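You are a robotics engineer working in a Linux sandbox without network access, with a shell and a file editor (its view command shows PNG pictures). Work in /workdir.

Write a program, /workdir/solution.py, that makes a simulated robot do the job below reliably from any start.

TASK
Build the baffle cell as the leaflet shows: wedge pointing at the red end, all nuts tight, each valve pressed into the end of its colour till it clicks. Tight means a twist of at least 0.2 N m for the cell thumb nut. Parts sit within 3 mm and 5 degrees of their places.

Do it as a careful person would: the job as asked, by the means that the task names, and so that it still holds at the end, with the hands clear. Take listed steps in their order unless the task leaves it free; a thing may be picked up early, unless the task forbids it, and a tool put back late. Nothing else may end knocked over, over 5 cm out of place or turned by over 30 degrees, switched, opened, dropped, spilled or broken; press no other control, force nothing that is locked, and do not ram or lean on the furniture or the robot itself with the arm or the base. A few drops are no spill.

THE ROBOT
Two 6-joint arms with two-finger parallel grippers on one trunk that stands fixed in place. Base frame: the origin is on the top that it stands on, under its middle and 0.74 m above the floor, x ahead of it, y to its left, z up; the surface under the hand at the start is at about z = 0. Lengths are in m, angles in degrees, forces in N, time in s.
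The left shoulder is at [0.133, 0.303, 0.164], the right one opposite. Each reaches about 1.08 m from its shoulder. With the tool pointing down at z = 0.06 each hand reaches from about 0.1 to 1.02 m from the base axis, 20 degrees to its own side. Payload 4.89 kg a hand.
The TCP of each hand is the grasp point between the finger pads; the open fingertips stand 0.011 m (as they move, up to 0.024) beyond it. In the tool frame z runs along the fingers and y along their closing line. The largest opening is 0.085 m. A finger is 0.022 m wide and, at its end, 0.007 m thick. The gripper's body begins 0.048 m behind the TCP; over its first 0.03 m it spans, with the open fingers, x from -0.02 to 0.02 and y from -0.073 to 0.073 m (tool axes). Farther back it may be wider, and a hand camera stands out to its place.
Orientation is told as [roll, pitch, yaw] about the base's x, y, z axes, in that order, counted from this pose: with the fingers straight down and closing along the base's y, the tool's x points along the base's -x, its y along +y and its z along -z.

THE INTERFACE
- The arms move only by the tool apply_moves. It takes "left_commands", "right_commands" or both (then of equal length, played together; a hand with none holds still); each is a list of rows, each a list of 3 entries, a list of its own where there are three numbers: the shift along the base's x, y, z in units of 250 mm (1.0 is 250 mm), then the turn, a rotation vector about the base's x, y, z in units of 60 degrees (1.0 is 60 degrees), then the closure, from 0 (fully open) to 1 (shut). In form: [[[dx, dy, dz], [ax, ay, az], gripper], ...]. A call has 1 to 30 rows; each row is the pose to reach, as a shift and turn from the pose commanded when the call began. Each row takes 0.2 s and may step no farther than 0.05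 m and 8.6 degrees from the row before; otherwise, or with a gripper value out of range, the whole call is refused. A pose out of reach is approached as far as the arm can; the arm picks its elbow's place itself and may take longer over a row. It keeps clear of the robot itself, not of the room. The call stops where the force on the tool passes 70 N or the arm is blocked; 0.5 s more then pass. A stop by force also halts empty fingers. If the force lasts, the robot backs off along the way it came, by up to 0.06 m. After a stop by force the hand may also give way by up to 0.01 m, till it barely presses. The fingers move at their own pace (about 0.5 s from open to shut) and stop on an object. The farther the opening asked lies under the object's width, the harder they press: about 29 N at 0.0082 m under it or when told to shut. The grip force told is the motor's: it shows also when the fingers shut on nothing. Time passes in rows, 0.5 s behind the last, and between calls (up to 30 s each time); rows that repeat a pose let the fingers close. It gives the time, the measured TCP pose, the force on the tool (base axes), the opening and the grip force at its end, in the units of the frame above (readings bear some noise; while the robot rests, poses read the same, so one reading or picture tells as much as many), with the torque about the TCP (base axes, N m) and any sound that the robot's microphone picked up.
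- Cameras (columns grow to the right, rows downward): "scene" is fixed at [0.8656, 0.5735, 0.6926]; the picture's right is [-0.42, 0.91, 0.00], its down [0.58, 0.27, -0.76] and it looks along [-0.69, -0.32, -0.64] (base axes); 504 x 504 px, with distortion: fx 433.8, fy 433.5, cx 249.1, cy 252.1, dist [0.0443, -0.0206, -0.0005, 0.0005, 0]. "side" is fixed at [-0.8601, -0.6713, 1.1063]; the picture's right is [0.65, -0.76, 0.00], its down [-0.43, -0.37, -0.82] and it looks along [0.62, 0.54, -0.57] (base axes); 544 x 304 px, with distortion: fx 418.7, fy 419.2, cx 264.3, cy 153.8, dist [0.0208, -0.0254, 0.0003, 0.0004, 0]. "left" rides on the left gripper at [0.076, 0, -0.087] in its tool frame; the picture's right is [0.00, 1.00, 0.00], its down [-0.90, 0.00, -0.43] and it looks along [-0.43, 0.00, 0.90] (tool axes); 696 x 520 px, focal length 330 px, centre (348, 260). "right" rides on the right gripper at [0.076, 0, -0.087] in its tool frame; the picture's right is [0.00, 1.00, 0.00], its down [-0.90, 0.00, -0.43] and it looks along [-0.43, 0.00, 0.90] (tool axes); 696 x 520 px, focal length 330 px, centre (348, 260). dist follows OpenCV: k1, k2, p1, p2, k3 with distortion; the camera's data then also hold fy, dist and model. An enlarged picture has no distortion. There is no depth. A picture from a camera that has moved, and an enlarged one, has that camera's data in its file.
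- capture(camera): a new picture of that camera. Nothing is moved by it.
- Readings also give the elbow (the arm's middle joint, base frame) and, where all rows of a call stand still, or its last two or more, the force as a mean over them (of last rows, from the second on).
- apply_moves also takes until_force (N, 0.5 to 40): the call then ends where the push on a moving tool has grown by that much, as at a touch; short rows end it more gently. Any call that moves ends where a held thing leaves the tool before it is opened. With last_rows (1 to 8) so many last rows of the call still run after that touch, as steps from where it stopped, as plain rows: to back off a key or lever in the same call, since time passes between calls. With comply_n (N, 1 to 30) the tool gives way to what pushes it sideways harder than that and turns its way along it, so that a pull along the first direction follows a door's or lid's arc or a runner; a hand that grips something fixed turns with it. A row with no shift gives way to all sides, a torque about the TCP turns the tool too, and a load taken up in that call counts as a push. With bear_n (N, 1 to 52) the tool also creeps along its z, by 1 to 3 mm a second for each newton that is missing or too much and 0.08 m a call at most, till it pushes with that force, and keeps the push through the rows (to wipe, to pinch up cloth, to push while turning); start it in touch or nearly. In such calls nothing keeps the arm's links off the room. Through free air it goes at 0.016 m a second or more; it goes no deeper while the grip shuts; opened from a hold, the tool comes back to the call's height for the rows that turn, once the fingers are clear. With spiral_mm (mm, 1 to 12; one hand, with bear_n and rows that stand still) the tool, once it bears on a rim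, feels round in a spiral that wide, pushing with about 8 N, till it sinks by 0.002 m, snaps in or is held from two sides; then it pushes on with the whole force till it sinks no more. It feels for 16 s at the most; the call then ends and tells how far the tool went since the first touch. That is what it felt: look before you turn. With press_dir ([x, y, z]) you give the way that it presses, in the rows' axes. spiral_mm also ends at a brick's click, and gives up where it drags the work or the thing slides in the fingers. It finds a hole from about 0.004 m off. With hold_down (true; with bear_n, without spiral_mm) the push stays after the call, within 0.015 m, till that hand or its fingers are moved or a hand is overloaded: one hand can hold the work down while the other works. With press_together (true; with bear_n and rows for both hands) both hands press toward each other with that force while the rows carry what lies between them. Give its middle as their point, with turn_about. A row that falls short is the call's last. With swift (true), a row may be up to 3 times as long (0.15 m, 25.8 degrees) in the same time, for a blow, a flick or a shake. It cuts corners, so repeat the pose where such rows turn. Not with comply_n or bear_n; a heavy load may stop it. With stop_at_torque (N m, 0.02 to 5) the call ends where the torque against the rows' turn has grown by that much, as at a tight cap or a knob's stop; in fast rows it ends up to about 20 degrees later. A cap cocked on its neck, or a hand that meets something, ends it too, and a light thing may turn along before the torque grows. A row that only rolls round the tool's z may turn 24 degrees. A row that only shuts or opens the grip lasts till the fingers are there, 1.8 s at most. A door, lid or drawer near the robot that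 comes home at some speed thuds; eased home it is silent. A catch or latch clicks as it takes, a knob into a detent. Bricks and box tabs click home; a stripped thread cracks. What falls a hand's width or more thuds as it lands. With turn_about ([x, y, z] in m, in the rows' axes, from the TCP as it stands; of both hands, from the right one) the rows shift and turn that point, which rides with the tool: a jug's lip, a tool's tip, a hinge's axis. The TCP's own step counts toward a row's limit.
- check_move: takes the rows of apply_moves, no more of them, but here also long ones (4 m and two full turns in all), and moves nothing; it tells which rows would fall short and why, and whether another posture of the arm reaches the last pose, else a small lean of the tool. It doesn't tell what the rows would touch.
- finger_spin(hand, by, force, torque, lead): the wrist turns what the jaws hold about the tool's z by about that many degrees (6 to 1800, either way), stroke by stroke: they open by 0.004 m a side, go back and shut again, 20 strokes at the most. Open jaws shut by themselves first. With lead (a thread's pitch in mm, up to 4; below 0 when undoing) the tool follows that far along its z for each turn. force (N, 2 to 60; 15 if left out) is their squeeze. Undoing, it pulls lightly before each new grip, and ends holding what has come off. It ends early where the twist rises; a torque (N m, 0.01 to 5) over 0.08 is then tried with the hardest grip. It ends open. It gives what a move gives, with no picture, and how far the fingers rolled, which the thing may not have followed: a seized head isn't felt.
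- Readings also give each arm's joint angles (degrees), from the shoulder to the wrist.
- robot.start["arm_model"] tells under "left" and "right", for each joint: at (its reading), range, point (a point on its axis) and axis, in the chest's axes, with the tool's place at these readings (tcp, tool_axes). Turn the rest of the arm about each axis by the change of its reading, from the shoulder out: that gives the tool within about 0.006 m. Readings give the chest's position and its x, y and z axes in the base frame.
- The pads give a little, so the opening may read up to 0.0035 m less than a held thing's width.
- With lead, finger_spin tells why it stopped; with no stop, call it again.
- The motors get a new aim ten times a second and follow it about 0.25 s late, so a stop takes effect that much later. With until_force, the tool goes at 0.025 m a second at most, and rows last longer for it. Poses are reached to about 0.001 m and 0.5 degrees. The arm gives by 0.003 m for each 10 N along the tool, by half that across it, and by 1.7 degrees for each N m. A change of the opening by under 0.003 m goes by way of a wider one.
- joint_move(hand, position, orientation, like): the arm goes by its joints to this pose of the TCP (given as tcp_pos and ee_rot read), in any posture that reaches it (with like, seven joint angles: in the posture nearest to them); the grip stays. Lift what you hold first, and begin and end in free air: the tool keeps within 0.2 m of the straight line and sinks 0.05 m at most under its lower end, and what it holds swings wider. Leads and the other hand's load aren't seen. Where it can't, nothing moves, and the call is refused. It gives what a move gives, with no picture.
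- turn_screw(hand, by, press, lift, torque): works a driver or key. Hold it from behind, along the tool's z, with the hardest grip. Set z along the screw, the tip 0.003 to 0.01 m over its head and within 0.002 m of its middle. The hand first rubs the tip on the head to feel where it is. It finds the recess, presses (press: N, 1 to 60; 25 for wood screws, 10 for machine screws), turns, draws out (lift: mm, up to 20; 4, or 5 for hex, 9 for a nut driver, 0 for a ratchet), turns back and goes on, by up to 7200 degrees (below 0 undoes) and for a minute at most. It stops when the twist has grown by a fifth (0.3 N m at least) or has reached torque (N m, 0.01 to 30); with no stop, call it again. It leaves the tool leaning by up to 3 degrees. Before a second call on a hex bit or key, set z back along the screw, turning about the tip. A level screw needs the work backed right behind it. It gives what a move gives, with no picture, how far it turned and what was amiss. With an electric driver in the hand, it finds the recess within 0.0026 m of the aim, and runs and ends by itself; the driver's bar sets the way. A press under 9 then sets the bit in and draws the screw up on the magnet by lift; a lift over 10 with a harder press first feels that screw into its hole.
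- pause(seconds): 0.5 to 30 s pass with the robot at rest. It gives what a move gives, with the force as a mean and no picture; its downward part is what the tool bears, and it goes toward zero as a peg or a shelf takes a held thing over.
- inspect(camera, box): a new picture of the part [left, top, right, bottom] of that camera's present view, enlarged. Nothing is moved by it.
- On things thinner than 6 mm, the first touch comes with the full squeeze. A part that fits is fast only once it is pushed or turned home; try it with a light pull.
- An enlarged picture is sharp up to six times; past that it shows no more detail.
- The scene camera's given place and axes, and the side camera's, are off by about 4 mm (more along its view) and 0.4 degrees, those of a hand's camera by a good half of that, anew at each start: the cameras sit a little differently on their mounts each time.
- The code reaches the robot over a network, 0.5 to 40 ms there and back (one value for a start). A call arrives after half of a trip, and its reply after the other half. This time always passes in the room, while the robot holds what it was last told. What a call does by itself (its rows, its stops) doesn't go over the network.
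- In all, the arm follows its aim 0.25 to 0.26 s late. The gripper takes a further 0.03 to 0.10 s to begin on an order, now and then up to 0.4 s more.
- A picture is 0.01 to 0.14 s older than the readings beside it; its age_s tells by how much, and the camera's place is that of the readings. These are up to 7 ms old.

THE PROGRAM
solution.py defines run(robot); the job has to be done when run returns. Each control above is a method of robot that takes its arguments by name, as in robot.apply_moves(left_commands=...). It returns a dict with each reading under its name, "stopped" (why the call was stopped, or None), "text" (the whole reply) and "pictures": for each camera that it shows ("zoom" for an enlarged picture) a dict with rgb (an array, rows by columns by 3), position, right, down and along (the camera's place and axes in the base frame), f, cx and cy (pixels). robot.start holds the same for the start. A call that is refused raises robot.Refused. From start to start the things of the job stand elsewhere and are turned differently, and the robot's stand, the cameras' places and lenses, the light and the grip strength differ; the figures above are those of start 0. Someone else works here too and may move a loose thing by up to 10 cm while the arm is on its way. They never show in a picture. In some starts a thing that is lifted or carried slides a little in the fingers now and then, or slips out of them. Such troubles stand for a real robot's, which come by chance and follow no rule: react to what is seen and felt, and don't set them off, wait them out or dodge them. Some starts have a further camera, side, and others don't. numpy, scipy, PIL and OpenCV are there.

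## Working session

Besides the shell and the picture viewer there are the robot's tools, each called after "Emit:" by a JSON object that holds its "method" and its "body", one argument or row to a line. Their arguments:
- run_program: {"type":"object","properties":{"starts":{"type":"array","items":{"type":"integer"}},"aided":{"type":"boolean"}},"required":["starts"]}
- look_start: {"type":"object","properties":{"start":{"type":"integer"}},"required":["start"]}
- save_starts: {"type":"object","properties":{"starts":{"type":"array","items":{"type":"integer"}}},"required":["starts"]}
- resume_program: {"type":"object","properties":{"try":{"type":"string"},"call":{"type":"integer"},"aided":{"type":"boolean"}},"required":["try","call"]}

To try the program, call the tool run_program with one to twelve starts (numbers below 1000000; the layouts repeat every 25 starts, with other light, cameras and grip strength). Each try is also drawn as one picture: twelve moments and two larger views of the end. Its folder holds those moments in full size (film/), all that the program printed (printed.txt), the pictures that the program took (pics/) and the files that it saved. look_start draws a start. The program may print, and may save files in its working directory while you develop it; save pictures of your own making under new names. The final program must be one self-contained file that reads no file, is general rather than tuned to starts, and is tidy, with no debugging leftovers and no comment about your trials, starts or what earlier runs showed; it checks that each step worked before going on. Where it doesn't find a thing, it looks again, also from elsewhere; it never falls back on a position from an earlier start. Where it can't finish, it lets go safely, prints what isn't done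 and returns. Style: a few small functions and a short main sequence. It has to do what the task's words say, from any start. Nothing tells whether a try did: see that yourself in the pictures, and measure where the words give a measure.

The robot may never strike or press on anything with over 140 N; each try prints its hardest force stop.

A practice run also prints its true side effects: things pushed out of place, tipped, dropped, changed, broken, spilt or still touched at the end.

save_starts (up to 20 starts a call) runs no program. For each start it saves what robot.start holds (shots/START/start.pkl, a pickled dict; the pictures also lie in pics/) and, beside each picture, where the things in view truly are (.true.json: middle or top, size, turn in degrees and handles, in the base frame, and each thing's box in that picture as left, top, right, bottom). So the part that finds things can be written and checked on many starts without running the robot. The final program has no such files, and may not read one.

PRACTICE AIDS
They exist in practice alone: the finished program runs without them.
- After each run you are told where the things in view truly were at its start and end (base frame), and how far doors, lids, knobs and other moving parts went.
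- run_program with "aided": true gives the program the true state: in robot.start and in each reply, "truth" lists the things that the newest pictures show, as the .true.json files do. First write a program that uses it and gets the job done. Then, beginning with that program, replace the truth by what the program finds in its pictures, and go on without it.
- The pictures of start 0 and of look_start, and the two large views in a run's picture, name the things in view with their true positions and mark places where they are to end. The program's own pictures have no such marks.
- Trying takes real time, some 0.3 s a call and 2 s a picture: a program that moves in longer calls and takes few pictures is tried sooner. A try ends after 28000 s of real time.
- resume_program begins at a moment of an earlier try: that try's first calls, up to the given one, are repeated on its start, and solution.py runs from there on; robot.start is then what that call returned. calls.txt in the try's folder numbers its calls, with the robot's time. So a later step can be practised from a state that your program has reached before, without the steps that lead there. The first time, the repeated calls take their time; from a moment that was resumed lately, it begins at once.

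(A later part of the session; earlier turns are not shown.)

```bash
cd /workdir/runs/012_start9; head -52 printed.txt | cut -c1-170; ls *.jpg | tr '\n' ' '; ls | head -30
```

```text
[  92.5] calibrate 0.93 [215.8  48.4  -0. ] [-0.    0.   -8.16]
[  92.5] left [-0.7  1.8  0.4] [-0.03 -0.08 -0.1 ]
[ 126.2] calibrate 0.85 [215.2  48.6   0. ] [-0.   -0.   -8.14]
[ 126.2] right [ 0.4 -0.7  4.2] [ 0.02 -0.07 -0.07]
[ 134.8] examine 0.47 [415.9  -6.6  -0. ] [ -0.    -0.   167.89]
[ 152.8] examine 0.71 [416.3  -6.8  -0. ] [ -0.   -0.  167.1]
[ 161.9] examine 0.62 [355.4 147.8  -0. ] [ -0.     0.   154.86]
[ 161.9] wedge baffle
[ 172.6] examine 0.99 [ 107.5 -204.2    0. ] [-0.   -0.   68.28]
[ 174.8] left 10.65345287727031
[ 178.8] confirm 1.0 [ 107.3 -204.3    0. ] [-0.   -0.   68.03]
[ 188.5] aim [-0.23 -0.46  0.67] [ 0.04  0.09 -0.03] 9.7
[ 190.8] play {'until_force': 6} None off [ 0.5  0.2 -0.7] F [-0.6, 0.5, 0.9] w 0.0385 []
[ 194.1] width 0.026 load [-4.4 -0.4 25.2] [-179.8     0.05   -0.47]
[ 202.6] look_in_hand 0.91 [-4.6 -0.5 25.3] [-179.8     0.4    -0.22]
[ 202.6] look_in_hand 0.91 [-4.6 -0.5 25.3] [-179.8     0.4    -0.22]
[ 202.6] confirm 0.66 [215.7  48.7   0. ] [-0.   -0.   -8.28]
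[ 209.3] aim [-0.33 -0.12 -0.38] [ 0.    0.04 -0.07] 6.7
[ 210.9] play {'until_force': 8} stopped in row 5 (left hand): the force  off [0.3 0.4 1.7] F [0.1, 0.4, 0.2] w 0.026 []
[ 210.9] height -0.0002734042801495525
[ 214.2] confirm 1.0 [164.7  56.3  13. ] [-0.  -0.  -8.5]
[ 214.2] goal [164.2  56.2  13. ] [-0.   -0.   -8.28]
[ 214.2] diamond baffle
[ 222.0] examine 0.77 [ 266.1 -124.5   -0. ] [ 0.    0.   75.06]
[ 223.8] left 11.290410051764768
[ 226.2] confirm 0.94 [ 266.  -124.8   -0. ] [-0.    0.   74.95]
[ 236.0] aim [-0.48  0.63 -0.19] [-0.05 -0.13  0.05] 9.8
[ 238.2] play {'until_force': 6} None off [0.  0.2 0.5] F [-0.8, 0.5, 0.7] w 0.035 []
[ 241.5] width 0.023 load [-0.1 -0.2 26.8] [-169.36  -60.89   -0.35]
[ 246.9] look_in_hand 0.97 [-0.1 -0.5 26.9] [-169.25  -61.13   -0.23]
[ 246.9] look_in_hand 0.97 [-0.1 -0.5 26.9] [-169.25  -61.13   -0.23]
[ 246.9] confirm 0.88 [216.1  48.5   0. ] [-0.   -0.   -8.14]
[ 249.0] aim [-0.27 -0.08  0.03] [ 0.02 -0.02  0.12] 2.1
[ 250.6] play {'until_force': 8} stopped in row 6 (left hand): the force  off [-0.3 -0.1  2.5] F [0.7, -0.1, 0.9] w 0.023 []
[ 250.6] height 0.0005318882356258742
[ 253.9] confirm 0.95 [215.6  48.1  13. ] [ -0.     0.   172.05]
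[ 253.9] goal [216.1  48.5  13. ] [ -0.     0.   171.86]
[ 253.9] bar baffle
[ 262.0] examine 0.98 [ 232.9 -180.6    0. ] [ -0.    -0.   139.04]
[ 263.8] left 11.509462083188502
[ 266.2] confirm 1.0 [ 233.  -180.6    0. ] [ -0.    -0.   139.09]
[ 269.6] aim [-0.21  0.09  0.34] [-0.01  0.14  0.11] 3.4
[ 272.0] play {'until_force': 6} None off [ 1.  -0.3 -0.2] F [-0.9, -0.1, -0.2] w 0.0443 []
[ 275.3] width 0.0321 load [ 0.9 -0.3 25.3] [179.8    0.17   0.16]
[ 278.8] look_in_hand 0.94 [ 0.8 -0.4 25.3] [179.8   -0.08   0.18]
[ 278.8] look_in_hand 0.94 [ 0.8 -0.4 25.3] [179.8   -0.08   0.18]
[ 278.8] confirm 0.66 [216.   48.9  -0. ] [-0.   -0.   -8.59]
[ 282.4] aim [ 0.19  0.25 -0.6 ] [ 0.03  0.18 -0.16] 3.6
[ 284.3] play {'until_force': 8} None off [-0.6 -0.3  1.8] F [-0.7, 0.3, 3.9] w 0.0321 []
[ 284.3] height -0.00019786177993274222
[ 287.6] confirm 0.94 [266.9  40.7  13. ] [ -0.     0.   171.44]
[ 287.6] goal [267.4  41.1  13. ] [ -0.     0.   171.41]
o001_calibrate.jpg o002_calibrate.jpg o003_examine.jpg o004_examine.jpg o005_examine.jpg o006_examine.jpg o007_confirm.jpg o008_look_in_hand.jpg o009_look_in_hand.jpg o010_confirm.jpg o011_confirm.jpg o012_examine.jpg o013_confirm.jpg o014_look_in_hand.jpg o015_look_in_hand.jpg o016_confirm.jpg o017_confirm.jpg o018_examine.jpg o019_confirm.jpg o020_look_in_hand.jpg o021_look_in_hand.jpg o022_confirm.jpg o023_confirm.jpg o024_examine.jpg o025_confirm.jpg o026_look_in_hand.jpg o027_look_in_hand.jpg o028_confirm.jpg o029_confirm.jpg o030_examine.jpg o031_confirm.jpg o032_look_in_hand.jpg o033_look_in_hand.jpg o034_confirm.jpg o035_confirm.jpg o036_examine.jpg o037_confirm.jpg o038_look_in_hand.jpg o039_look_in_hand.jpg o040_confirm.jpg o041_confirm.jpg calls.txt
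film
film.png
o001_calibrate.jpg
o002_calibrate.jpg
o003_examine.jpg
o003_examine.pkl
o004_examine.jpg
o004_examine.pkl
o005_examine.jpg
o005_examine.pkl
o006_examine.jpg
o006_examine.pkl
o007_confirm.jpg
o008_look_in_hand.jpg
o008_look_in_hand.pkl
o009_look_in_hand.jpg
o009_look_in_hand.pkl
o010_confirm.jpg
o011_confirm.jpg
o012_examine.jpg
o012_examine.pkl
o013_confirm.jpg
o014_look_in_hand.jpg
o014_look_in_hand.pkl
o015_look_in_hand.jpg
o015_look_in_hand.pkl
o016_confirm.jpg
o017_confirm.jpg
o018_examine.jpg
```

```bash
cd /workdir; ls; wc -l src/*.py; cat src/10_geometry.py src/20_shapes.py src/25_parts.py
```

```text
dev
pics
runs
shots
solution.py
src
start0
   66 src/10_geometry.py
   92 src/20_shapes.py
   66 src/25_parts.py
  146 src/30_vision.py
   87 src/35_plan_view.py
   68 src/40_body.py
  125 src/50_arm.py
  117 src/60_bench.py
  138 src/65_looking.py
   77 src/70_plans.py
   83 src/80_handling.py
 1065 total
"""Builds the baffle cell: baffles, spacer strips, window, thumb nuts, valves."""
import functools
import itertools
from dataclasses import dataclass, field

import cv2
import numpy as np
from scipy.spatial.distance import cdist
from scipy.spatial.transform import Rotation

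MM = 0.001
UP = np.array([0.0, 0.0, 1.0])


# ---------------------------------------------------------------- poses

def shift(x=0.0, y=0.0, z=0.0):
    pose = np.eye(4)
    pose[:3, 3] = x, y, z
    return pose


def turn(x=0.0, y=0.0, z=0.0):
    """The pose of a rotation vector in degrees."""
    pose = np.eye(4)
    pose[:3, :3] = cv2.Rodrigues(np.radians([x, y, z]))[0]
    return pose


def inverse(pose):
    return np.linalg.inv(pose)


def apply(pose, points):
    return points @ pose[:3, :3].T + pose[:3, 3]


def unit(vectors):
    return vectors / (np.linalg.norm(vectors, axis=-1, keepdims=True) + 1e-12)


def difference(start, end):
    """Shift and rotation vector (degrees) from one pose to another, in base axes."""
    rotation = Rotation.from_matrix(end[:3, :3] @ start[:3, :3].T)
    return end[:3, 3] - start[:3, 3], rotation.as_rotvec(degrees=True)


def moved(pose, offset, rotation=(0, 0, 0)):
    """A pose shifted, and turned about its own origin, in base axes."""
    result = turn(*rotation) @ pose
    result[:3, 3] = pose[:3, 3] + offset
    return result


def gap(first, second):
    """Distance and angle between two poses."""
    return tuple(np.linalg.norm(part) for part in difference(first, second))


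def tilt(pose):
    return np.degrees(np.arccos(np.clip(pose[2, 2], -1, 1)))


def swing(start, end):
    """The least rotation vector (degrees) that takes one direction into another."""
    return unit(np.cross(start, end)) * np.degrees(np.arccos(np.clip(start @ end, -1, 1)))
# ---------------------------------------------------------------- shapes (sizes in mm)

def outline(corners, z):
    return np.c_[corners, np.full(len(corners), z)] * MM


def oblong(length, width, z, x=0, y=0):
    return outline(np.array([[-1, -1], [1, -1], [1, 1], [-1, 1]]) * [length / 2, width / 2] + [x, y], z)


def circle(diameter, z, x=0, y=0, corners=24):
    angles = np.arange(corners) * 2 * np.pi / corners
    return outline(np.c_[np.cos(angles), np.sin(angles)] * diameter / 2 + [x, y], z)


def sample_edges(starts, ends, faces, other_faces):
    """Rows of [point, direction, normal of one face, normal of the other] along straight edges."""
    rows = []
    for start, end, face, other in np.stack(np.broadcast_arrays(starts, ends, faces, other_faces), 1):
        length = np.linalg.norm(end - start)
        count = int(np.ceil(min(length / (1.7 * MM), 8 + length / (6.1 * MM))))
        rows += [np.r_[start + (end - start) * (i + 0.5) / count, unit(end - start), face, other]
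                 for i in range(count)]
    return np.array(rows)


class Solid:
    """A convex body between two outlines. With a tone, its silhouette is looked for in pictures."""

    def __init__(self, low, high, tone=None):
        self.tone, self.corners = tone, np.vstack([low, high])
        low_next, high_next = np.roll(low, -1, 0), np.roll(high, -1, 0)
        axis = unit(np.cross(low[1] - low[0], low[2] - low[1]))
        sides = unit(np.cross(low_next - low, high - low))
        self.normals = np.vstack([sides, axis, -axis])
        self.offsets = np.sum(self.normals * np.vstack([low, high[0], low[0]]), 1)
        self.edges = np.vstack([sample_edges(low, low_next, sides, -axis),
                                sample_edges(high, high_next, sides, axis),
                                sample_edges(low, high, sides, np.roll(sides, 1, 0))])

    def distance(self, points):
        return (points @ self.normals.T - self.offsets).max(-1)

    def hides(self, points, eye):
        """Which points lie behind this body as seen from the eye."""
        height = points @ self.normals.T - self.offsets + 0.2 * MM
        slope = (eye - points) @ self.normals.T + 1e-15
        enters = np.where(slope < 0, -height / slope, 0).max(1)
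        leaves = np.where(slope > 0, -height / slope, 1).min(1)
        return enters < leaves


class Rim:
    """The rim of a hole in a top face; the tone is that of the inside."""

    def __init__(self, corners, tone):
        following = np.roll(corners, -1, 0)
        outward = unit(np.cross(following - corners, UP))
        self.tone = tone
        self.edges = sample_edges(corners, following, 0.01 * outward + UP, 0.01 * outward - UP)


def box(length, width, bottom, top, x=0, y=0, tone=None):
    return Solid(oblong(length, width, bottom, x, y), oblong(length, width, top, x, y), tone)


def rod(diameter, bottom, top, x=0, y=0, tone=None):
    return Solid(circle(diameter, bottom, x, y), circle(diameter, top, x, y), tone)


def slab(corners, top, tone=None):
    return Solid(outline(corners, 0), outline(corners, top), tone)


class Shape:
    """Solids, the rims of holes in them, and panes: solids that one sees through."""

    def __init__(self, solids, rims=(), panes=()):
        self.opaque, self.solids = solids, [*solids, *panes]
        self.corners = np.vstack([solid.corners for solid in self.solids])
        shown = [feature for feature in [*solids, *rims] if feature.tone]
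        self.edges = np.vstack([np.zeros((0, 12))] + [feature.edges for feature in shown])
        self.tones = np.array([feature.tone for feature in shown for _ in feature.edges])

    def distance(self, pose, points):
        local = apply(inverse(pose), points)
        return np.min([solid.distance(local) for solid in self.solids], 0)

    def hides(self, pose, points, eye):
        back = inverse(pose)
        points, eye = apply(back, points), apply(back, eye)
        return np.any([solid.hides(points, eye) for solid in self.opaque], 0)
# ---------------------------------------------------------------- the parts, as the leaflet draws them
# The cell's x runs from the red end to the blue end. Each part's origin is on its underside.

STUDS = [(x, y) for x in (-78, 78) for y in (-33, 33)]
PLATE_TOP, KEY_TOP, PORT_TOP, STUD_TOP = 13, 19, 35, 51
ALL_ROUND = range(0, 360, 15)


@dataclass(frozen=True, eq=False)
class Kind:
    name: str
    shape: Shape
    marks: list               # (tone, outline): the patches that it shows from above
    turns: range              # the turns to look for it in, degrees
    alike: tuple = (0, 180)   # the turns that leave it the same
    grips: tuple = ()         # (place along x in mm, turn of the hand in degrees, width in mm)
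    end_grips: tuple = ()     # further grips, good only for fetching it to a better place
    tips: float = 2           # height of the fingertips over its underside while held, mm


def round_grips(width):
    return tuple((0, angle, width) for angle in ALL_ROUND)


def valve_kind(colour):
    sideways = turn(x=-90)
    spout = Solid(apply(sideways, circle(6.4, 7.7, y=-29)), apply(sideways, circle(6.4, 20.3, y=-29)), "edge")
    shape = Shape([rod(20.6, 43.7, 56.5, tone=colour), box(15.4, 15.4, 20, 39, tone="edge"), spout,
                   rod(18, 13, 19), rod(10, 0, 13)])
    return Kind(f"{colour} valve", shape, [(colour, circle(21, 52))], range(1), (0,), round_grips(21), tips=44)


def baffle_kind(name, tone, corners, alike, grips):
    shape = Shape([slab(corners, 10, tone)], [Rim(oblong(11, 4.9, 10), "edge")])
    return Kind(name, shape, [(tone, outline(corners, 7))], range(0, 360 // len(alike), 15), alike, grips)


CELL = Kind("cell base", Shape(
    [box(280, 100, 0, PLATE_TOP),
     box(38.5, 87.5, PLATE_TOP, 31, x=-120.1, tone="red"), rod(18.6, 31, PORT_TOP, x=-120.1, tone="green"),
     box(38.5, 87.5, PLATE_TOP, 31, x=120.1, tone="blue"), rod(18.6, 31, PORT_TOP, x=120.1, tone="yellow"),
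     *[rod(7.8, PLATE_TOP, STUD_TOP - 0.7, x, y) for x, y in STUDS]]),
    [("red", oblong(39, 88, 28, x=-120)), ("blue", oblong(39, 88, 28, x=120))], range(0, 360, 4), (0,))
WEDGE = baffle_kind("wedge baffle", "yellow", [(-16.8, 0), (-2.9, -12.9), (11.9, -12.9), (11.9, 12.9), (-2.9, 12.9)],
                    (0,), ((4, 0, 26), (4, 180, 26)))
DIAMOND = baffle_kind("diamond baffle", "green", [(-17.7, 0), (0, -14.8), (17.7, 0), (0, 14.8)],
                      (0, 180), tuple((0, angle, 23) for angle in (39.8, 140.2, 219.8, 320.2)))
BAR = baffle_kind("bar baffle", "orange", [(-8.8, -15.8), (8.8, -15.8), (8.8, 15.8), (-8.8, 15.8)],
                  (0, 180), ((0, 90, 18), (0, 270, 18), (0, 0, 32), (0, 180, 32)))
STRIP = Kind("spacer strip",
             Shape([box(198, 21.5, 0, 10, tone="dark")], [Rim(circle(9.4, 10, x), "edge") for x in (-78, 78)]),
             [("dark", oblong(198, 23, 7))], range(0, 180, 3), grips=((-27, 0, 22), (27, 180, 22)),
             end_grips=tuple((x, angle, 22) for x in (-85, -55, 55, 85) for angle in (0, 180)))
WINDOW = Kind("window", Shape(
    [rod(21.8, 4, 29.5), *[rod(12, 4, 12.5, x, y) for x, y in STUDS]],
    [Rim(circle(21.8, 29.5), "light"), *[Rim(circle(8.8, 12.5, x, y), "dark") for x, y in STUDS]], [box(198, 88, 0, 4)]),
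    [("glass", oblong(198, 88, 3)), ("light", circle(22, 28)), *[("dark", circle(10, 12, x, y)) for x, y in STUDS]],
    range(0, 180, 3), grips=round_grips(22), tips=13)
NUT = Kind("thumb nut", Shape([rod(27, 5.5, 14.3, tone="yellow"), rod(16, 0, 5.5)], [Rim(circle(8.7, 15), "edge")]),
           [("brass", circle(27, 11))], range(1), tuple(ALL_ROUND), round_grips(27), tips=4)
RED_VALVE, BLUE_VALVE = valve_kind("red"), valve_kind("blue")
STAND = Kind("fitting stand", Shape([box(110, 40, 0, 20)]), [("metal", oblong(112, 42, 16))], range(0, 180, 5))
LEAFLET = Kind("leaflet", Shape([Solid(oblong(195, 420, 0, x=97.5), oblong(10, 420, 268, x=145), "edge")]),
               [("paper", oblong(14, 420, 3, x=7))], range(-20, 21), (0,))
VALVES = RED_VALVE, BLUE_VALVE
INVENTORY = CELL, LEAFLET, STRIP, STRIP, WEDGE, DIAMOND, BAR, NUT, NUT, NUT, NUT, *VALVES, WINDOW, STAND
```

```bash
cd /workdir; cat src/30_vision.py src/35_plan_view.py
```

```text
# ---------------------------------------------------------------- fitting shapes to pictures

COLOUR_TONES = {"red": (1, -1, 0), "blue": (-1, 0, 1), "green": (-1, 1, 0),
                "yellow": (0.5, 0.5, -1), "orange": (1, 0, -1)}
EDGE_STEP = 0.05                                   # the least change of tone that counts as an edge


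def tone_image(rgb, tone):
    """How much each pixel is of a tone. Colours are told apart from shading."""
    rgb = rgb.astype(np.float32)
    if tone in COLOUR_TONES:
        return rgb @ np.float32(COLOUR_TONES[tone]) / (rgb.sum(-1) + 30)
    return np.log(rgb.mean(-1) + 40) * (-0.5 if tone == "dark" else 0.5)


class View:
    """A picture with the pose of its camera, and the things known to stand in its way."""

    def __init__(self, picture, pose, screens=()):
        self.picture, self.pose, self.screens = picture, pose, list(screens)
        self.size, self.images = np.array(picture["rgb"].shape[1::-1]), {}

    def rgb(self):
        return cv2.GaussianBlur(self.picture["rgb"].astype(np.float32), (0, 0), 0.8)

    def pixels(self, points):
        local = apply(inverse(self.pose), points)
        centre = np.array([self.picture["cx"], self.picture["cy"]]) - 0.5
        return local[..., :2] / np.maximum(local[..., 2:], 1e-3) * self.picture["f"] + centre

    def shows(self, points):
        pixels, eye = self.pixels(points), self.pose[:3, 3]
        shown = ((pixels > 3) & (pixels < self.size - 4)).all(1)
        for shape, pose in self.screens:
            shown[shown] = ~shape.hides(pose, points[shown], eye)
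        return shown

    def sample(self, points, tone=None):
        if tone not in self.images:
            self.images[tone] = tone_image(self.rgb, tone) if tone else self.rgb
        return self.look_up(self.images[tone], points)

    def look_up(self, image, points):
        pixels = self.pixels(points).astype(np.float32)
        return cv2.remap(image, pixels[..., 0], pixels[..., 1], cv2.INTER_LINEAR, borderMode=cv2.BORDER_REPLICATE)


def silhouette(shape, pose, view):
    """The visible edge points of a shape: places, directions, outward normals and tones."""
    eye = view.pose[:3, 3]
    points = apply(pose, shape.edges[:, :3])
    along, face, other = (shape.edges[:, i:i + 3] @ pose[:3, :3].T for i in (3, 6, 9))
    rays = unit(eye - points)
    keep = (np.sum(face * rays, 1) > 0) != (np.sum(other * rays, 1) > 0)
    keep[keep] = view.shows(points[keep])
    keep[keep] = ~shape.hides(pose, points[keep], eye)
    outward = unit(np.cross(along, rays))
    outward *= np.sign(np.sum(outward * (face + other), 1))[:, None]
    return points[keep], along[keep], outward[keep], shape.tones[keep]


def find_edges(view, points, along, outward, tones, reach):
    """For each edge point: how far outward the picture has its edge, and how clear that is (0 to 1)."""
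    if not len(points):
        return np.zeros(0), np.zeros(0)
    pixel = np.linalg.norm(points - view.pose[:3, 3], axis=1).mean() / view.picture["f"]
    step = max(0.7 * pixel, reach / 14)
    count = int(np.ceil(reach / step)) + 1
    steps = np.arange(-count - 2, count + 3) * step
    drops = np.zeros((len(points), 2 * count + 1))
    for tone in set(tones):
        rows = tones == tone
        line = points[rows, None] + outward[rows, None] * steps[:, None]
        profile = np.mean([view.sample(line + along[rows, None] * side * MM, tone)
                           for side in (-0.5, 0, 0.5)], 0)
        drop = (profile[:, :-4] + profile[:, 1:-3] - profile[:, 3:-1] - profile[:, 4:]) / 2
        drops[rows] = np.abs(drop) if tone == "edge" else drop
    steps = steps[2:-2]
    peaks = (drops[:, 1:-1] >= drops[:, :-2]) & (drops[:, 1:-1] > drops[:, 2:])
    merit = np.sqrt(np.maximum(drops, 0)) * np.exp(-0.5 * (steps / max(reach, 2 * step)) ** 2)
    best = np.argmax(merit[:, 1:-1] * peaks, 1) + 1
    rows = np.arange(len(points))
    before, peak, after = (drops[rows, best + i] for i in (-1, 0, 1))
    fraction = np.clip((after - before) / (2 * (2 * peak - before - after) + 1e-9), -0.5, 0.5)
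    return steps[best] + fraction * step, np.clip(peak / EDGE_STEP - 0.3, 0, 1) * peaks[rows, best - 1]


def twist_rows(points, outward, origin):
    """How far edges move outward (mm) for each mm of shift and each degree of turn about the origin."""
    return np.c_[outward, np.cross(points - origin, outward) * np.radians(1) / MM]


def solve_robustly(rows, offsets, weights, spread, drift, tolerance):
    """Least squares that ignores stray edges; the sum of drift and result is held to its spread."""
    stiffness = 1 / np.maximum(spread, 1e-4) ** 2
    change = np.zeros(rows.shape[1])
    for scale in tolerance * np.array([4, 2, 1, 1]):
        trust = weights / (1 + ((offsets - rows @ change) / scale) ** 2) ** 2
        weighted = rows.T * trust
        change = np.linalg.solve(weighted @ rows + np.diag(stiffness), weighted @ offsets - stiffness * drift)
    return change


def narrowing(reach):
    """Search widths from the first reach down to the last."""
    return [*np.geomspace(reach, 0.8 * MM, max(2, int(2.5 * np.log2(reach / (0.5 * MM))))), 0.8 * MM]


def match(shape, pose, views, within=0.45 * MM):
    """The share of a shape's visible edges that the pictures show where they should be."""
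    hits = []
    for view in views:
        offsets, clarity = find_edges(view, *silhouette(shape, pose, view), 3 * within)
        hits.append(clarity * (np.abs(offsets) < within))
    hits = np.concatenate(hits)
    return hits.sum() / max(len(hits), 20)


def fit(shape, pose, views, spread, reach, camera_spread=(0,) * 6):
    """Move a shape onto its edges, which lie within a reach of it.

    spread: how free it is along (mm) and about (degrees) each axis. With a camera_spread the views'
    cameras are moved too, all alike in their own axes.
    """
    drift = np.zeros(12)
    for width in narrowing(reach):
        rows, offsets, weights = [], [], []
        for view in views:
            points, along, outward, tones = silhouette(shape, pose, view)
            offset, clarity = find_edges(view, points, along, outward, tones, width)
            rows.append(np.c_[twist_rows(points, outward, pose[:3, 3]),
                              -twist_rows(apply(inverse(view.pose), points), outward @ view.pose[:3, :3], 0)])
            offsets.append(offset / MM)
            weights.append(clarity)
        change = solve_robustly(np.vstack(rows), np.concatenate(offsets), np.concatenate(weights),
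                                np.r_[spread, camera_spread], drift, width / MM / 2)
        drift += change
        pose = moved(pose, change[:3] * MM, change[3:6])
        for view in views:
            view.pose = view.pose @ moved(np.eye(4), change[6:9] * MM, change[9:])
    return pose


def best_fit(shape, guesses, views, spread, reach):
    return max((fit(shape, guess, views, spread, reach) for guess in guesses), key=lambda pose: match(shape, pose, views))
# ---------------------------------------------------------------- finding things on the table

TILE = 3 * MM
GRID = np.stack(np.meshgrid(np.arange(-0.1, 0.7, TILE), np.arange(-0.6, 0.85, TILE), [0.0], indexing="ij"), -1)[:, :, 0]
# Colours are measured from the table's own. Strong ones: hue and its spread (degrees), full saturation.
HUES = {"red": (2, 12, 0.5), "orange": (30, 10, 0.4), "brass": (82, 28, 0.25), "yellow": (81, 8, 0.75),
        "green": (151, 20, 0.35), "blue": (-112, 20, 0.45)}
TINTS = {"table": (0, 0, 0.03), "metal": (-0.06, -0.115, 0.035), "paper": (-0.03, -0.065, 0.03),
         "glass": (-0.042, 0, 0.018)}


def likeness(rgb, tone):
    """How much each pixel is of a tone, from 0 to 1. The table's colour is (1, 1, 1)."""
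    light = rgb.mean(-1)
    u, v = (rgb[..., 0] - rgb[..., 1]) / (light + 0.02), (rgb[..., 1] - rgb[..., 2]) / (light + 0.02)
    if tone in HUES:
        hue, spread, full = HUES[tone]
        strength = np.clip(2 * np.hypot(u, v) / full - 1, 0, 1)
        return strength * np.exp(-0.5 * ((np.degrees(np.arctan2(v, u)) - hue) / spread) ** 2)
    if tone in TINTS:
        tint_u, tint_v, spread = TINTS[tone]
        return np.clip(5 * light - 2.5, 0, 1) * np.exp(-0.5 * ((u - tint_u) ** 2 + (v - tint_v) ** 2) / spread ** 2)
    return np.clip((0.74 - light) / 0.26 if tone == "dark" else (light - 1) / 0.3, 0, 1)


def paint(corners, size, grown=0):
    """The pixels that the hull of some corners covers."""
    canvas = np.zeros(size, np.uint8)
    cv2.fillConvexPoly(canvas, cv2.convexHull(np.int32(np.round(corners * 16))), 1, shift=4)
    return cv2.dilate(canvas, cv2.getStructuringElement(cv2.MORPH_ELLIPSE, (2 * grown + 1, 2 * grown + 1)))


def stencil(corners):
    """A filter that tells how much more lies within an outline than round it."""
    half = int(np.abs(corners[:, :2]).max() / TILE) + 5
    size, fine = 2 * half + 1, (corners[:, 1::-1] / TILE + half) * 3 + 1
    inside, wider = (cv2.resize(np.float32(paint(fine, (3 * size, 3 * size), grown)), (size, size),
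                                interpolation=cv2.INTER_AREA) for grown in (0, 9))
    return inside / inside.sum() - 1.4 * (wider - inside) / (wider - inside).sum()


class PlanView:
    """The table from above, pieced together from some views."""

    def __init__(self, views):
        self.views, self.weights, self.colours, self.maps = views, [], [], {}
        coarse = GRID[2::4, 2::4]
        for view in views:
            shown = np.uint8(view.shows(coarse.reshape(-1, 3))).reshape(coarse.shape[:2])
            shown = cv2.resize(shown, GRID.shape[1::-1], interpolation=cv2.INTER_NEAREST)
            steepness = view.pose[2, 3] / np.linalg.norm(GRID - view.pose[:3, 3], axis=-1)
            weight = np.float32(cv2.erode(shown, np.ones((3, 3))) * steepness ** 3)
            self.weights.append(weight)
            self.colours.append(view.rgb / np.median(view.sample(GRID)[weight > 0.4], 0))
        self.interest = np.clip(0.4 + 2 * cv2.GaussianBlur(self.map("table", 0), (0, 0), 0.03 / TILE), 0, 1)

    def map(self, tone, height):
        if (tone, height) not in self.maps:
            total = sum(weight * view.look_up(likeness(colours, tone), GRID + height * UP)
                        for view, colours, weight in zip(self.views, self.colours, self.weights))
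            self.maps[tone, height] = total / (sum(self.weights) + 1e-3)
        return self.maps[tone, height]

    def claim(self, kind, pose):
        """Paint over a known thing, so that it is not found again."""
        self.maps = {}
        for (view, colours), solid in itertools.product(zip(self.views, self.colours), kind.shape.solids):
            corners = apply(pose, solid.corners)
            if solid.tone and apply(inverse(view.pose), corners)[:, 2].min() > 0:
                colours[paint(view.pixels(corners), colours.shape[:2], 3) > 0] = 1

    def favour(self, place):
        """Think less of what lies far from a place."""
        self.interest *= np.clip((0.8 - np.linalg.norm(GRID - place, axis=-1)) / 0.38, 0, 1)

    def find(self, kind, height):
        """How likely the likeliest pose is for a kind of thing with its underside at a height, and that pose."""
        best = -1, None
        for angle in kind.turns:
            pose = shift(z=height) @ turn(z=angle)
            scores = np.mean([cv2.filter2D(self.map(tone, round(height + corners[0, 2], 3)) * self.interest, -1,
                                           stencil(apply(pose, corners)), borderType=cv2.BORDER_REPLICATE)
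                              for tone, corners in kind.marks], 0)
            place = np.unravel_index(scores.argmax(), scores.shape)
            if scores[place] > best[0]:
                best = scores[place], moved(pose, GRID[place])
        return best
```

```bash
cd /workdir; cat src/40_body.py src/50_arm.py src/60_bench.py
```

```text
# ---------------------------------------------------------------- the robot's own body

DOWN = np.diag([-1.0, 1, -1, 1])                   # the tool's axes with the fingers straight down
CAMERA = shift(0.0757, 0, -0.0872) @ turn(y=-25.5) @ turn(z=90)
FULL_OPENING = 0.085
UPPER_ARM, FOREARM, SHOULDER_ASIDE, WRIST_ASIDE, WRIST_AHEAD, HAND = 0.425, 0.392, 0.138, 0.134, 0.1, 0.242
LINK_RADII = np.repeat([0.063, 0.066, 0.056, 0.06, 0.046, 0.048, 0.048, 0.044], 6)
INNER_LINKS, MOVING_LINKS, WRIST_LINKS = slice(0, 18), slice(12, None), slice(30, None)
TRUNK = Shape([rod(100, 0, 90), box(190, 56, 85, 112, x=-20), Solid(circle(32, 110), circle(32, 900, x=-210))])


def fingertip_reach(opening):
    """How far the fingertips stand beyond the TCP."""
    return 0.0243 - 2.7 * (opening - 0.015) ** 2


@functools.cache
def hand_shape(opening):
    """The gripper in the tool frame, for an opening in whole mm. The camera comes last."""
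    tip, inner = fingertip_reach(opening * MM) / MM, opening / 2
    fingers = [solid for side in (-1, 1) for solid in (
        box(22, 7.5, tip - 38, tip, y=side * (inner + 3.75)),
        box(17, 8, tip - 38, tip - 6, y=side * (inner + 11)),
        box(32, 33, -48, tip - 38, y=side * (inner + 16)))]
    return Shape([*fingers, box(40, 112 + 0.42 * opening, -92, -48), box(96, 76, -150, -78, x=-10),
                  box(42, 32, -118, -78, x=82)])


@functools.cache
def skin(shape):
    """Points spread over the edges of a shape, about 5 mm apart."""
    points = np.vstack([shape.corners] + [solid.edges[:, :3] for solid in shape.solids])
    return points[np.unique(np.round(points / (5 * MM)), axis=0, return_index=True)[1]]


class Posture:
    """Where an arm's links lie for a tool pose, with the elbow up. side: 1 right arm, -1 left."""

    def __init__(self, foot, side, pose):
        fingers = pose[:3, 2]
        wrist = pose[:3, 3] - HAND * fingers
        out = wrist - foot
        self.radius = np.hypot(out[0], out[1])
        heading = np.arctan2(out[1], out[0]) - side * np.arcsin(min(1, WRIST_ASIDE / self.radius))
        ahead = np.array([np.cos(heading), np.sin(heading), 0])
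        aside = side * np.array([-ahead[1], ahead[0], 0])
        self.neck = side * unit(np.cross(fingers, aside))
        self.roll = np.degrees(np.arctan2(self.neck @ pose[:3, 1], -self.neck @ pose[:3, 0]))
        knuckle = wrist - WRIST_AHEAD * self.neck
        forearm_end = knuckle - WRIST_ASIDE * aside
        span = np.linalg.norm(forearm_end - foot)
        cosine = (UPPER_ARM ** 2 + span ** 2 - FOREARM ** 2) / (2 * UPPER_ARM * span)
        rise = np.arctan2((forearm_end - foot)[2], (forearm_end - foot) @ ahead) + np.arccos(np.clip(cosine, -1, 1))
        elbow = foot + UPPER_ARM * (np.cos(rise) * ahead + np.sin(rise) * UP)
        joints = np.array([foot * [1, 1, 0.2], foot, foot + SHOULDER_ASIDE * aside, elbow + SHOULDER_ASIDE * aside,
                           elbow, forearm_end, knuckle, wrist, wrist + 0.13 * fingers])
        shares = np.linspace(0, 1, 6)[:, None]
        self.balls = (joints[:-1, None] * (1 - shares) + joints[1:, None] * shares).reshape(-1, 3)
        self.possible = (self.radius > WRIST_ASIDE + 0.04 and 0.165 < span < 0.8 and abs(self.roll) < 168
                         and abs(heading) < 2.6 and abs(fingers @ aside) < 0.85 and self.neck @ ahead > 0)

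    def distance(self, points, links=slice(None)):
        return (cdist(points, self.balls[links]) - LINK_RADII[links]).min(1)

    def hides(self, pose, points, eye):
        rays, balls = unit(points - eye), apply(pose, self.balls) - eye
        along = np.clip(rays @ balls.T, 0, np.linalg.norm(points - eye, axis=1)[:, None])
        return (np.sum(balls ** 2, 1) - along ** 2 < (1.25 * LINK_RADII) ** 2).any(1)
# ---------------------------------------------------------------- driving an arm

class Setback(Exception):
    """A step did not go as it should."""


class Lost(Setback):
    """A thing is not where it was last seen."""


def between(start, end, share):
    offset, rotation = difference(start, end)
    return moved(start, offset * share, rotation * share)


def in_steps(start, poses, length, angle):
    """The straight ways through some poses, cut into steps no longer than a length and an angle."""
    steps = []
    for first, second in zip([start, *poses], poses):
        count = int(np.ceil(max(np.divide(gap(first, second), (length, angle))) - 1e-6))
        steps += [between(first, second, (i + 1) / count) for i in range(count)]
    return steps


def camera_pose(picture):
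    pose = shift(*picture["position"])
    pose[:3, :3] = Rotation.from_matrix(np.c_[picture["right"], picture["down"], picture["along"]]).as_matrix()
    return pose


class Arm:
    """One arm with its gripper and camera. Its poses are told in the frame of its camera's readings."""

    def __init__(self, robot, name):
        self.robot, self.name, self.side = robot, name, 1 if name == "right" else -1
        self.foot = np.add(robot.start["chest position"], robot.start["arm_model"][name]["point"][0])
        self.parked = shift(*(self.foot + [-0.1, self.side * 0.2, 0.3])) @ turn(z=self.side * 90) @ DOWN
        self.mount = np.eye(4)                     # how the camera truly sits, from where it is said to
        self.calibrated = False
        self.bias = np.zeros(3)                    # from the TCP's reading to what the camera's reading implies
        self.closure = 0.0
        self.held, self.load = None, None          # the thing in the hand, and its pose in the tool's frame
        self.read(robot.start)

    def read(self, reply):
        self.reply = reply
        self.width = reply[f"{self.name}_grip_width"]
        self.pose = shift(*(reply[f"{self.name}_tcp_pos"] + self.bias))
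        self.pose[:3, :3] = Rotation.from_euler("xyz", reply[f"{self.name}_ee_rot"], degrees=True).as_matrix()
        self.pose = self.pose @ DOWN
        return reply

    def posture(self, pose):
        return Posture(self.foot, self.side, pose)

    def rows(self, poses):
        rows, last = [], np.zeros(3)
        for pose in poses:
            offset, rotation = difference(self.pose, pose)
            last = min(rotation, rotation - 360 * unit(rotation), key=lambda r: np.linalg.norm(r - last))
            rows.append([(offset / 0.25).tolist(), (last / 60).tolist(), float(self.closure)])
        return {f"{self.name}_commands": rows}

    def play(self, poses, **options):
        """One call through some poses; tells why it was stopped, if it was."""
        return self.read(self.robot.apply_moves(**self.rows(poses), **options))["stopped"]

    def reaches(self, poses):
        """Ask the robot whether it can follow some poses from where it stands."""
        poses = poses if len(poses) <= 30 else [poses[i] for i in np.linspace(0, len(poses) - 1, 30).astype(int)]
        try:
            return "fall short" not in self.robot.check_move(**self.rows(poses))["text"]
        except self.robot.Refused:
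            return False

    def follow(self, poses, step=0.04):
        """Move through free air and come to rest."""
        steps = in_steps(self.pose, poses, step, 7.5) + poses[-1:] * 4
        for first in range(0, len(steps), 30):
            stopped = self.play(steps[first:first + 30])
            if stopped:
                raise Setback(f"the {self.name} arm {stopped}")
        if gap(self.pose, poses[-1])[0] > 0.008:
            raise Setback(f"the {self.name} arm fell short")

    def aim(self, target):
        """Go to a pose, and correct what the arm leaves over until it is right from above."""
        self.follow([target], step=0.02)
        for _ in range(5):
            offset, rotation = difference(self.pose, target)
            if np.hypot(*offset[:2]) < 0.35 * MM and abs(rotation[2]) < 0.25:
                break
            self.follow([target])

    def feel(self, target, force):
        """Move slowly toward a pose; tells whether a touch ended the move."""
        steps = in_steps(self.pose, [target], 0.003, 3) + [target] * 3
        return bool(self.play(steps[-30:], until_force=force))

    def set_opening(self, opening):
        self.closure = float(np.clip(1 - opening / FULL_OPENING, 0, 1))
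        self.play([self.pose] * 2)

    def view_at(self, pose, picture=None, screens=()):
        """What the camera sees with the tool at a pose; without a picture, only its field of view."""
        picture = picture or self.robot.start["pictures"][self.name]
        hand = Shape(hand_shape(round(self.width / MM)).solids[:-2])
        return View(picture, pose @ CAMERA @ self.mount, [(hand, pose), *screens])

    def photograph(self, points=None, screens=()):
        """A picture from where the arm rests: the whole field, or enlarged round some points."""
        if points is None:
            picture = self.robot.capture(camera=self.name)["pictures"][self.name]
        else:
            field = self.view_at(self.pose)
            size = field.size
            pixels = np.clip(field.pixels(points), 0, size)
            half = size * np.clip((np.ptp(pixels, axis=0) / size).max() / 2 + 0.02, 1 / 11, 0.5)
            middle = np.clip((pixels.min(0) + pixels.max(0)) / 2, half, size - half)
            window = np.r_[middle - half, middle + half].astype(int).tolist()
            picture = self.robot.inspect(camera=self.name, box=window)["pictures"]["zoom"]
        pose = camera_pose(picture) @ inverse(CAMERA)
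        self.bias += pose[:3, 3] - self.pose[:3, 3]
        self.pose = pose
        return self.view_at(pose, picture, screens)
# ---------------------------------------------------------------- what stands where, and the free ways between

LINK_MARGIN = 0.01                                 # the links are known less well than the fingers


@dataclass(eq=False)
class Thing:
    kind: Kind
    pose: np.ndarray
    seat: np.ndarray = None                        # its pose in the cell's frame, once it is fitted


def parting(shape, pose, other, other_pose):
    """About how far two shapes are apart."""
    points, other_points = apply(pose, skin(shape)), apply(other_pose, skin(other))
    rough = max((points.min(0) - other_points.max(0)).max(), (other_points.min(0) - points.max(0)).max())
    if rough > 0.03:
        return rough
    return min(other.distance(other_pose, points).min(), shape.distance(pose, other_points).min())


def crossing(arm, start, end, push):
    """Poses from start to end that skirt the arm's own foot and keep the wrist off its limits."""
    ends = np.array([start[:3, 3], end[:3, 3]])
    radii = np.linalg.norm((ends - arm.foot)[:, :2], axis=1)
    rolls = [arm.posture(pose).roll for pose in (start, end)]
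    poses = []
    for share in np.linspace(0, 1, 2 + int((gap(start, end)[0] + push) / 0.03 + np.ptp(rolls) / 7))[1:]:
        weights = np.array([1 - share, share])
        out = (weights @ ends - arm.foot) * [1, 1, 0]
        outward = max(0, min(weights @ radii, 0.32) + push * np.sin(np.pi * share) - np.linalg.norm(out))
        fingers = unit(weights @ [start[:3, 2], end[:3, 2]])
        pose = moved(DOWN, weights @ ends + outward * unit(out), swing(-UP, fingers))
        poses.append(pose @ turn(z=weights @ rolls - arm.posture(pose).roll))
    return poses


class Bench:
    """The two arms and the things on the table, as last seen."""

    def __init__(self, robot):
        self.robot = robot
        self.arms = [Arm(robot, "left"), Arm(robot, "right")]
        self.cell = Thing(CELL, None)
        self.things = []

    def other(self, arm):
        return self.arms[arm is self.arms[0]]

    def obstacles(self, spared=()):
        return [(TRUNK, np.eye(4))] + [(thing.kind.shape, thing.pose) for thing in self.things if thing not in spared]

    def clearance(self, arm, pose, opening, spared=(), load=None, alone=False):
        """The least gap round an arm with its tool at a pose.

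        load: a held shape with its pose in the hand. alone: as it would be with the other arm parked.
        """
        own, idle = arm.posture(pose), self.other(arm)
        if not own.possible:
            return -1
        idle_pose = idle.parked if alone else idle.pose
        other = idle.posture(idle_pose)
        obstacles = [*self.obstacles(spared), (hand_shape(round(FULL_OPENING / MM)), idle_pose)]
        links, radii = own.balls[MOVING_LINKS], LINK_RADII[MOVING_LINKS] + LINK_MARGIN
        gaps = [(own.distance(own.balls[WRIST_LINKS], INNER_LINKS) - LINK_RADII[WRIST_LINKS]).min(),
                (other.distance(links) - radii).min(), (links[:, 2] - radii).min(),
                *[(shape.distance(place, links) - radii).min() for shape, place in obstacles]]
        bodies = [(hand_shape(round(opening / MM)), pose, LINK_MARGIN)]
        for shape, place, margin in bodies + ([(load[0], pose @ load[1], 0)] if load else []):
            points = apply(place, skin(shape))
            gaps += [points[:, 2].min(), own.distance(points, INNER_LINKS).min() - margin,
                     other.distance(points).min() - margin,
                     *[parting(shape, place, *obstacle) for obstacle in obstacles]]
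        return min(gaps)

    def routes(self, arm, goal):
        """The clear ways for an arm and what it holds to a tool pose, the plainest first."""
        def room(pose):
            return self.clearance(arm, pose, arm.width, [arm.held], arm.held and (arm.held.kind.shape, arm.load))

        start = arm.pose
        needed = max(min(0.02, room(start) - 0.003, room(goal) - 0.003), -0.02)
        for back, height, push in itertools.product((0, 0.08), (0, 0.15, 0.24, 0.36, 0.5), (0, 0.1, 0.2)):
            drawn = [pose @ shift(z=-back) for pose in (start, goal)]
            first, last = (moved(pose, UP * max(0, height - pose[2, 3])) for pose in drawn)
            way = [*in_steps(start, [drawn[0], first], 0.03, 9), *crossing(arm, first, last, push),
                   *in_steps(last, [drawn[1], goal], 0.03, 9)]
            if all(room(pose) > needed for pose in way[::3] + way[1::3] + way[2::3]):
                yield way

    def route(self, arm, goal, onward=()):
        """A clear way to a goal that the robot says it can follow, with some poses after it; or None."""
        ways = itertools.islice(self.routes(arm, goal), 3)
        return next((way for way in ways if arm.reaches([*way, *onward])), None)

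    def travel(self, arm, goal):
        way = self.route(arm, goal)
        if way is None:
            raise Setback(f"the {arm.name} arm has no free way to {goal[:3, 3].round(2)}")
        arm.follow(way)

    def park(self, arm):
        """Fold an arm away, high up, with its shoulder turned off the table."""
        if gap(arm.pose, arm.parked)[0] > 0.01:
            self.travel(arm, arm.parked)

    def screens(self, thing):
        """What may stand between a camera and a thing."""
        near = [obstacle for obstacle in self.obstacles([thing])
                if parting(thing.kind.shape, thing.pose, *obstacle) < 0.05]
        return [(arm.posture(arm.pose), np.eye(4)) for arm in self.arms] + near

    def place_cell(self, pose):
        self.cell.pose = pose
        for thing in self.things:
            if thing.seat is not None:
                thing.pose = pose @ thing.seat
```

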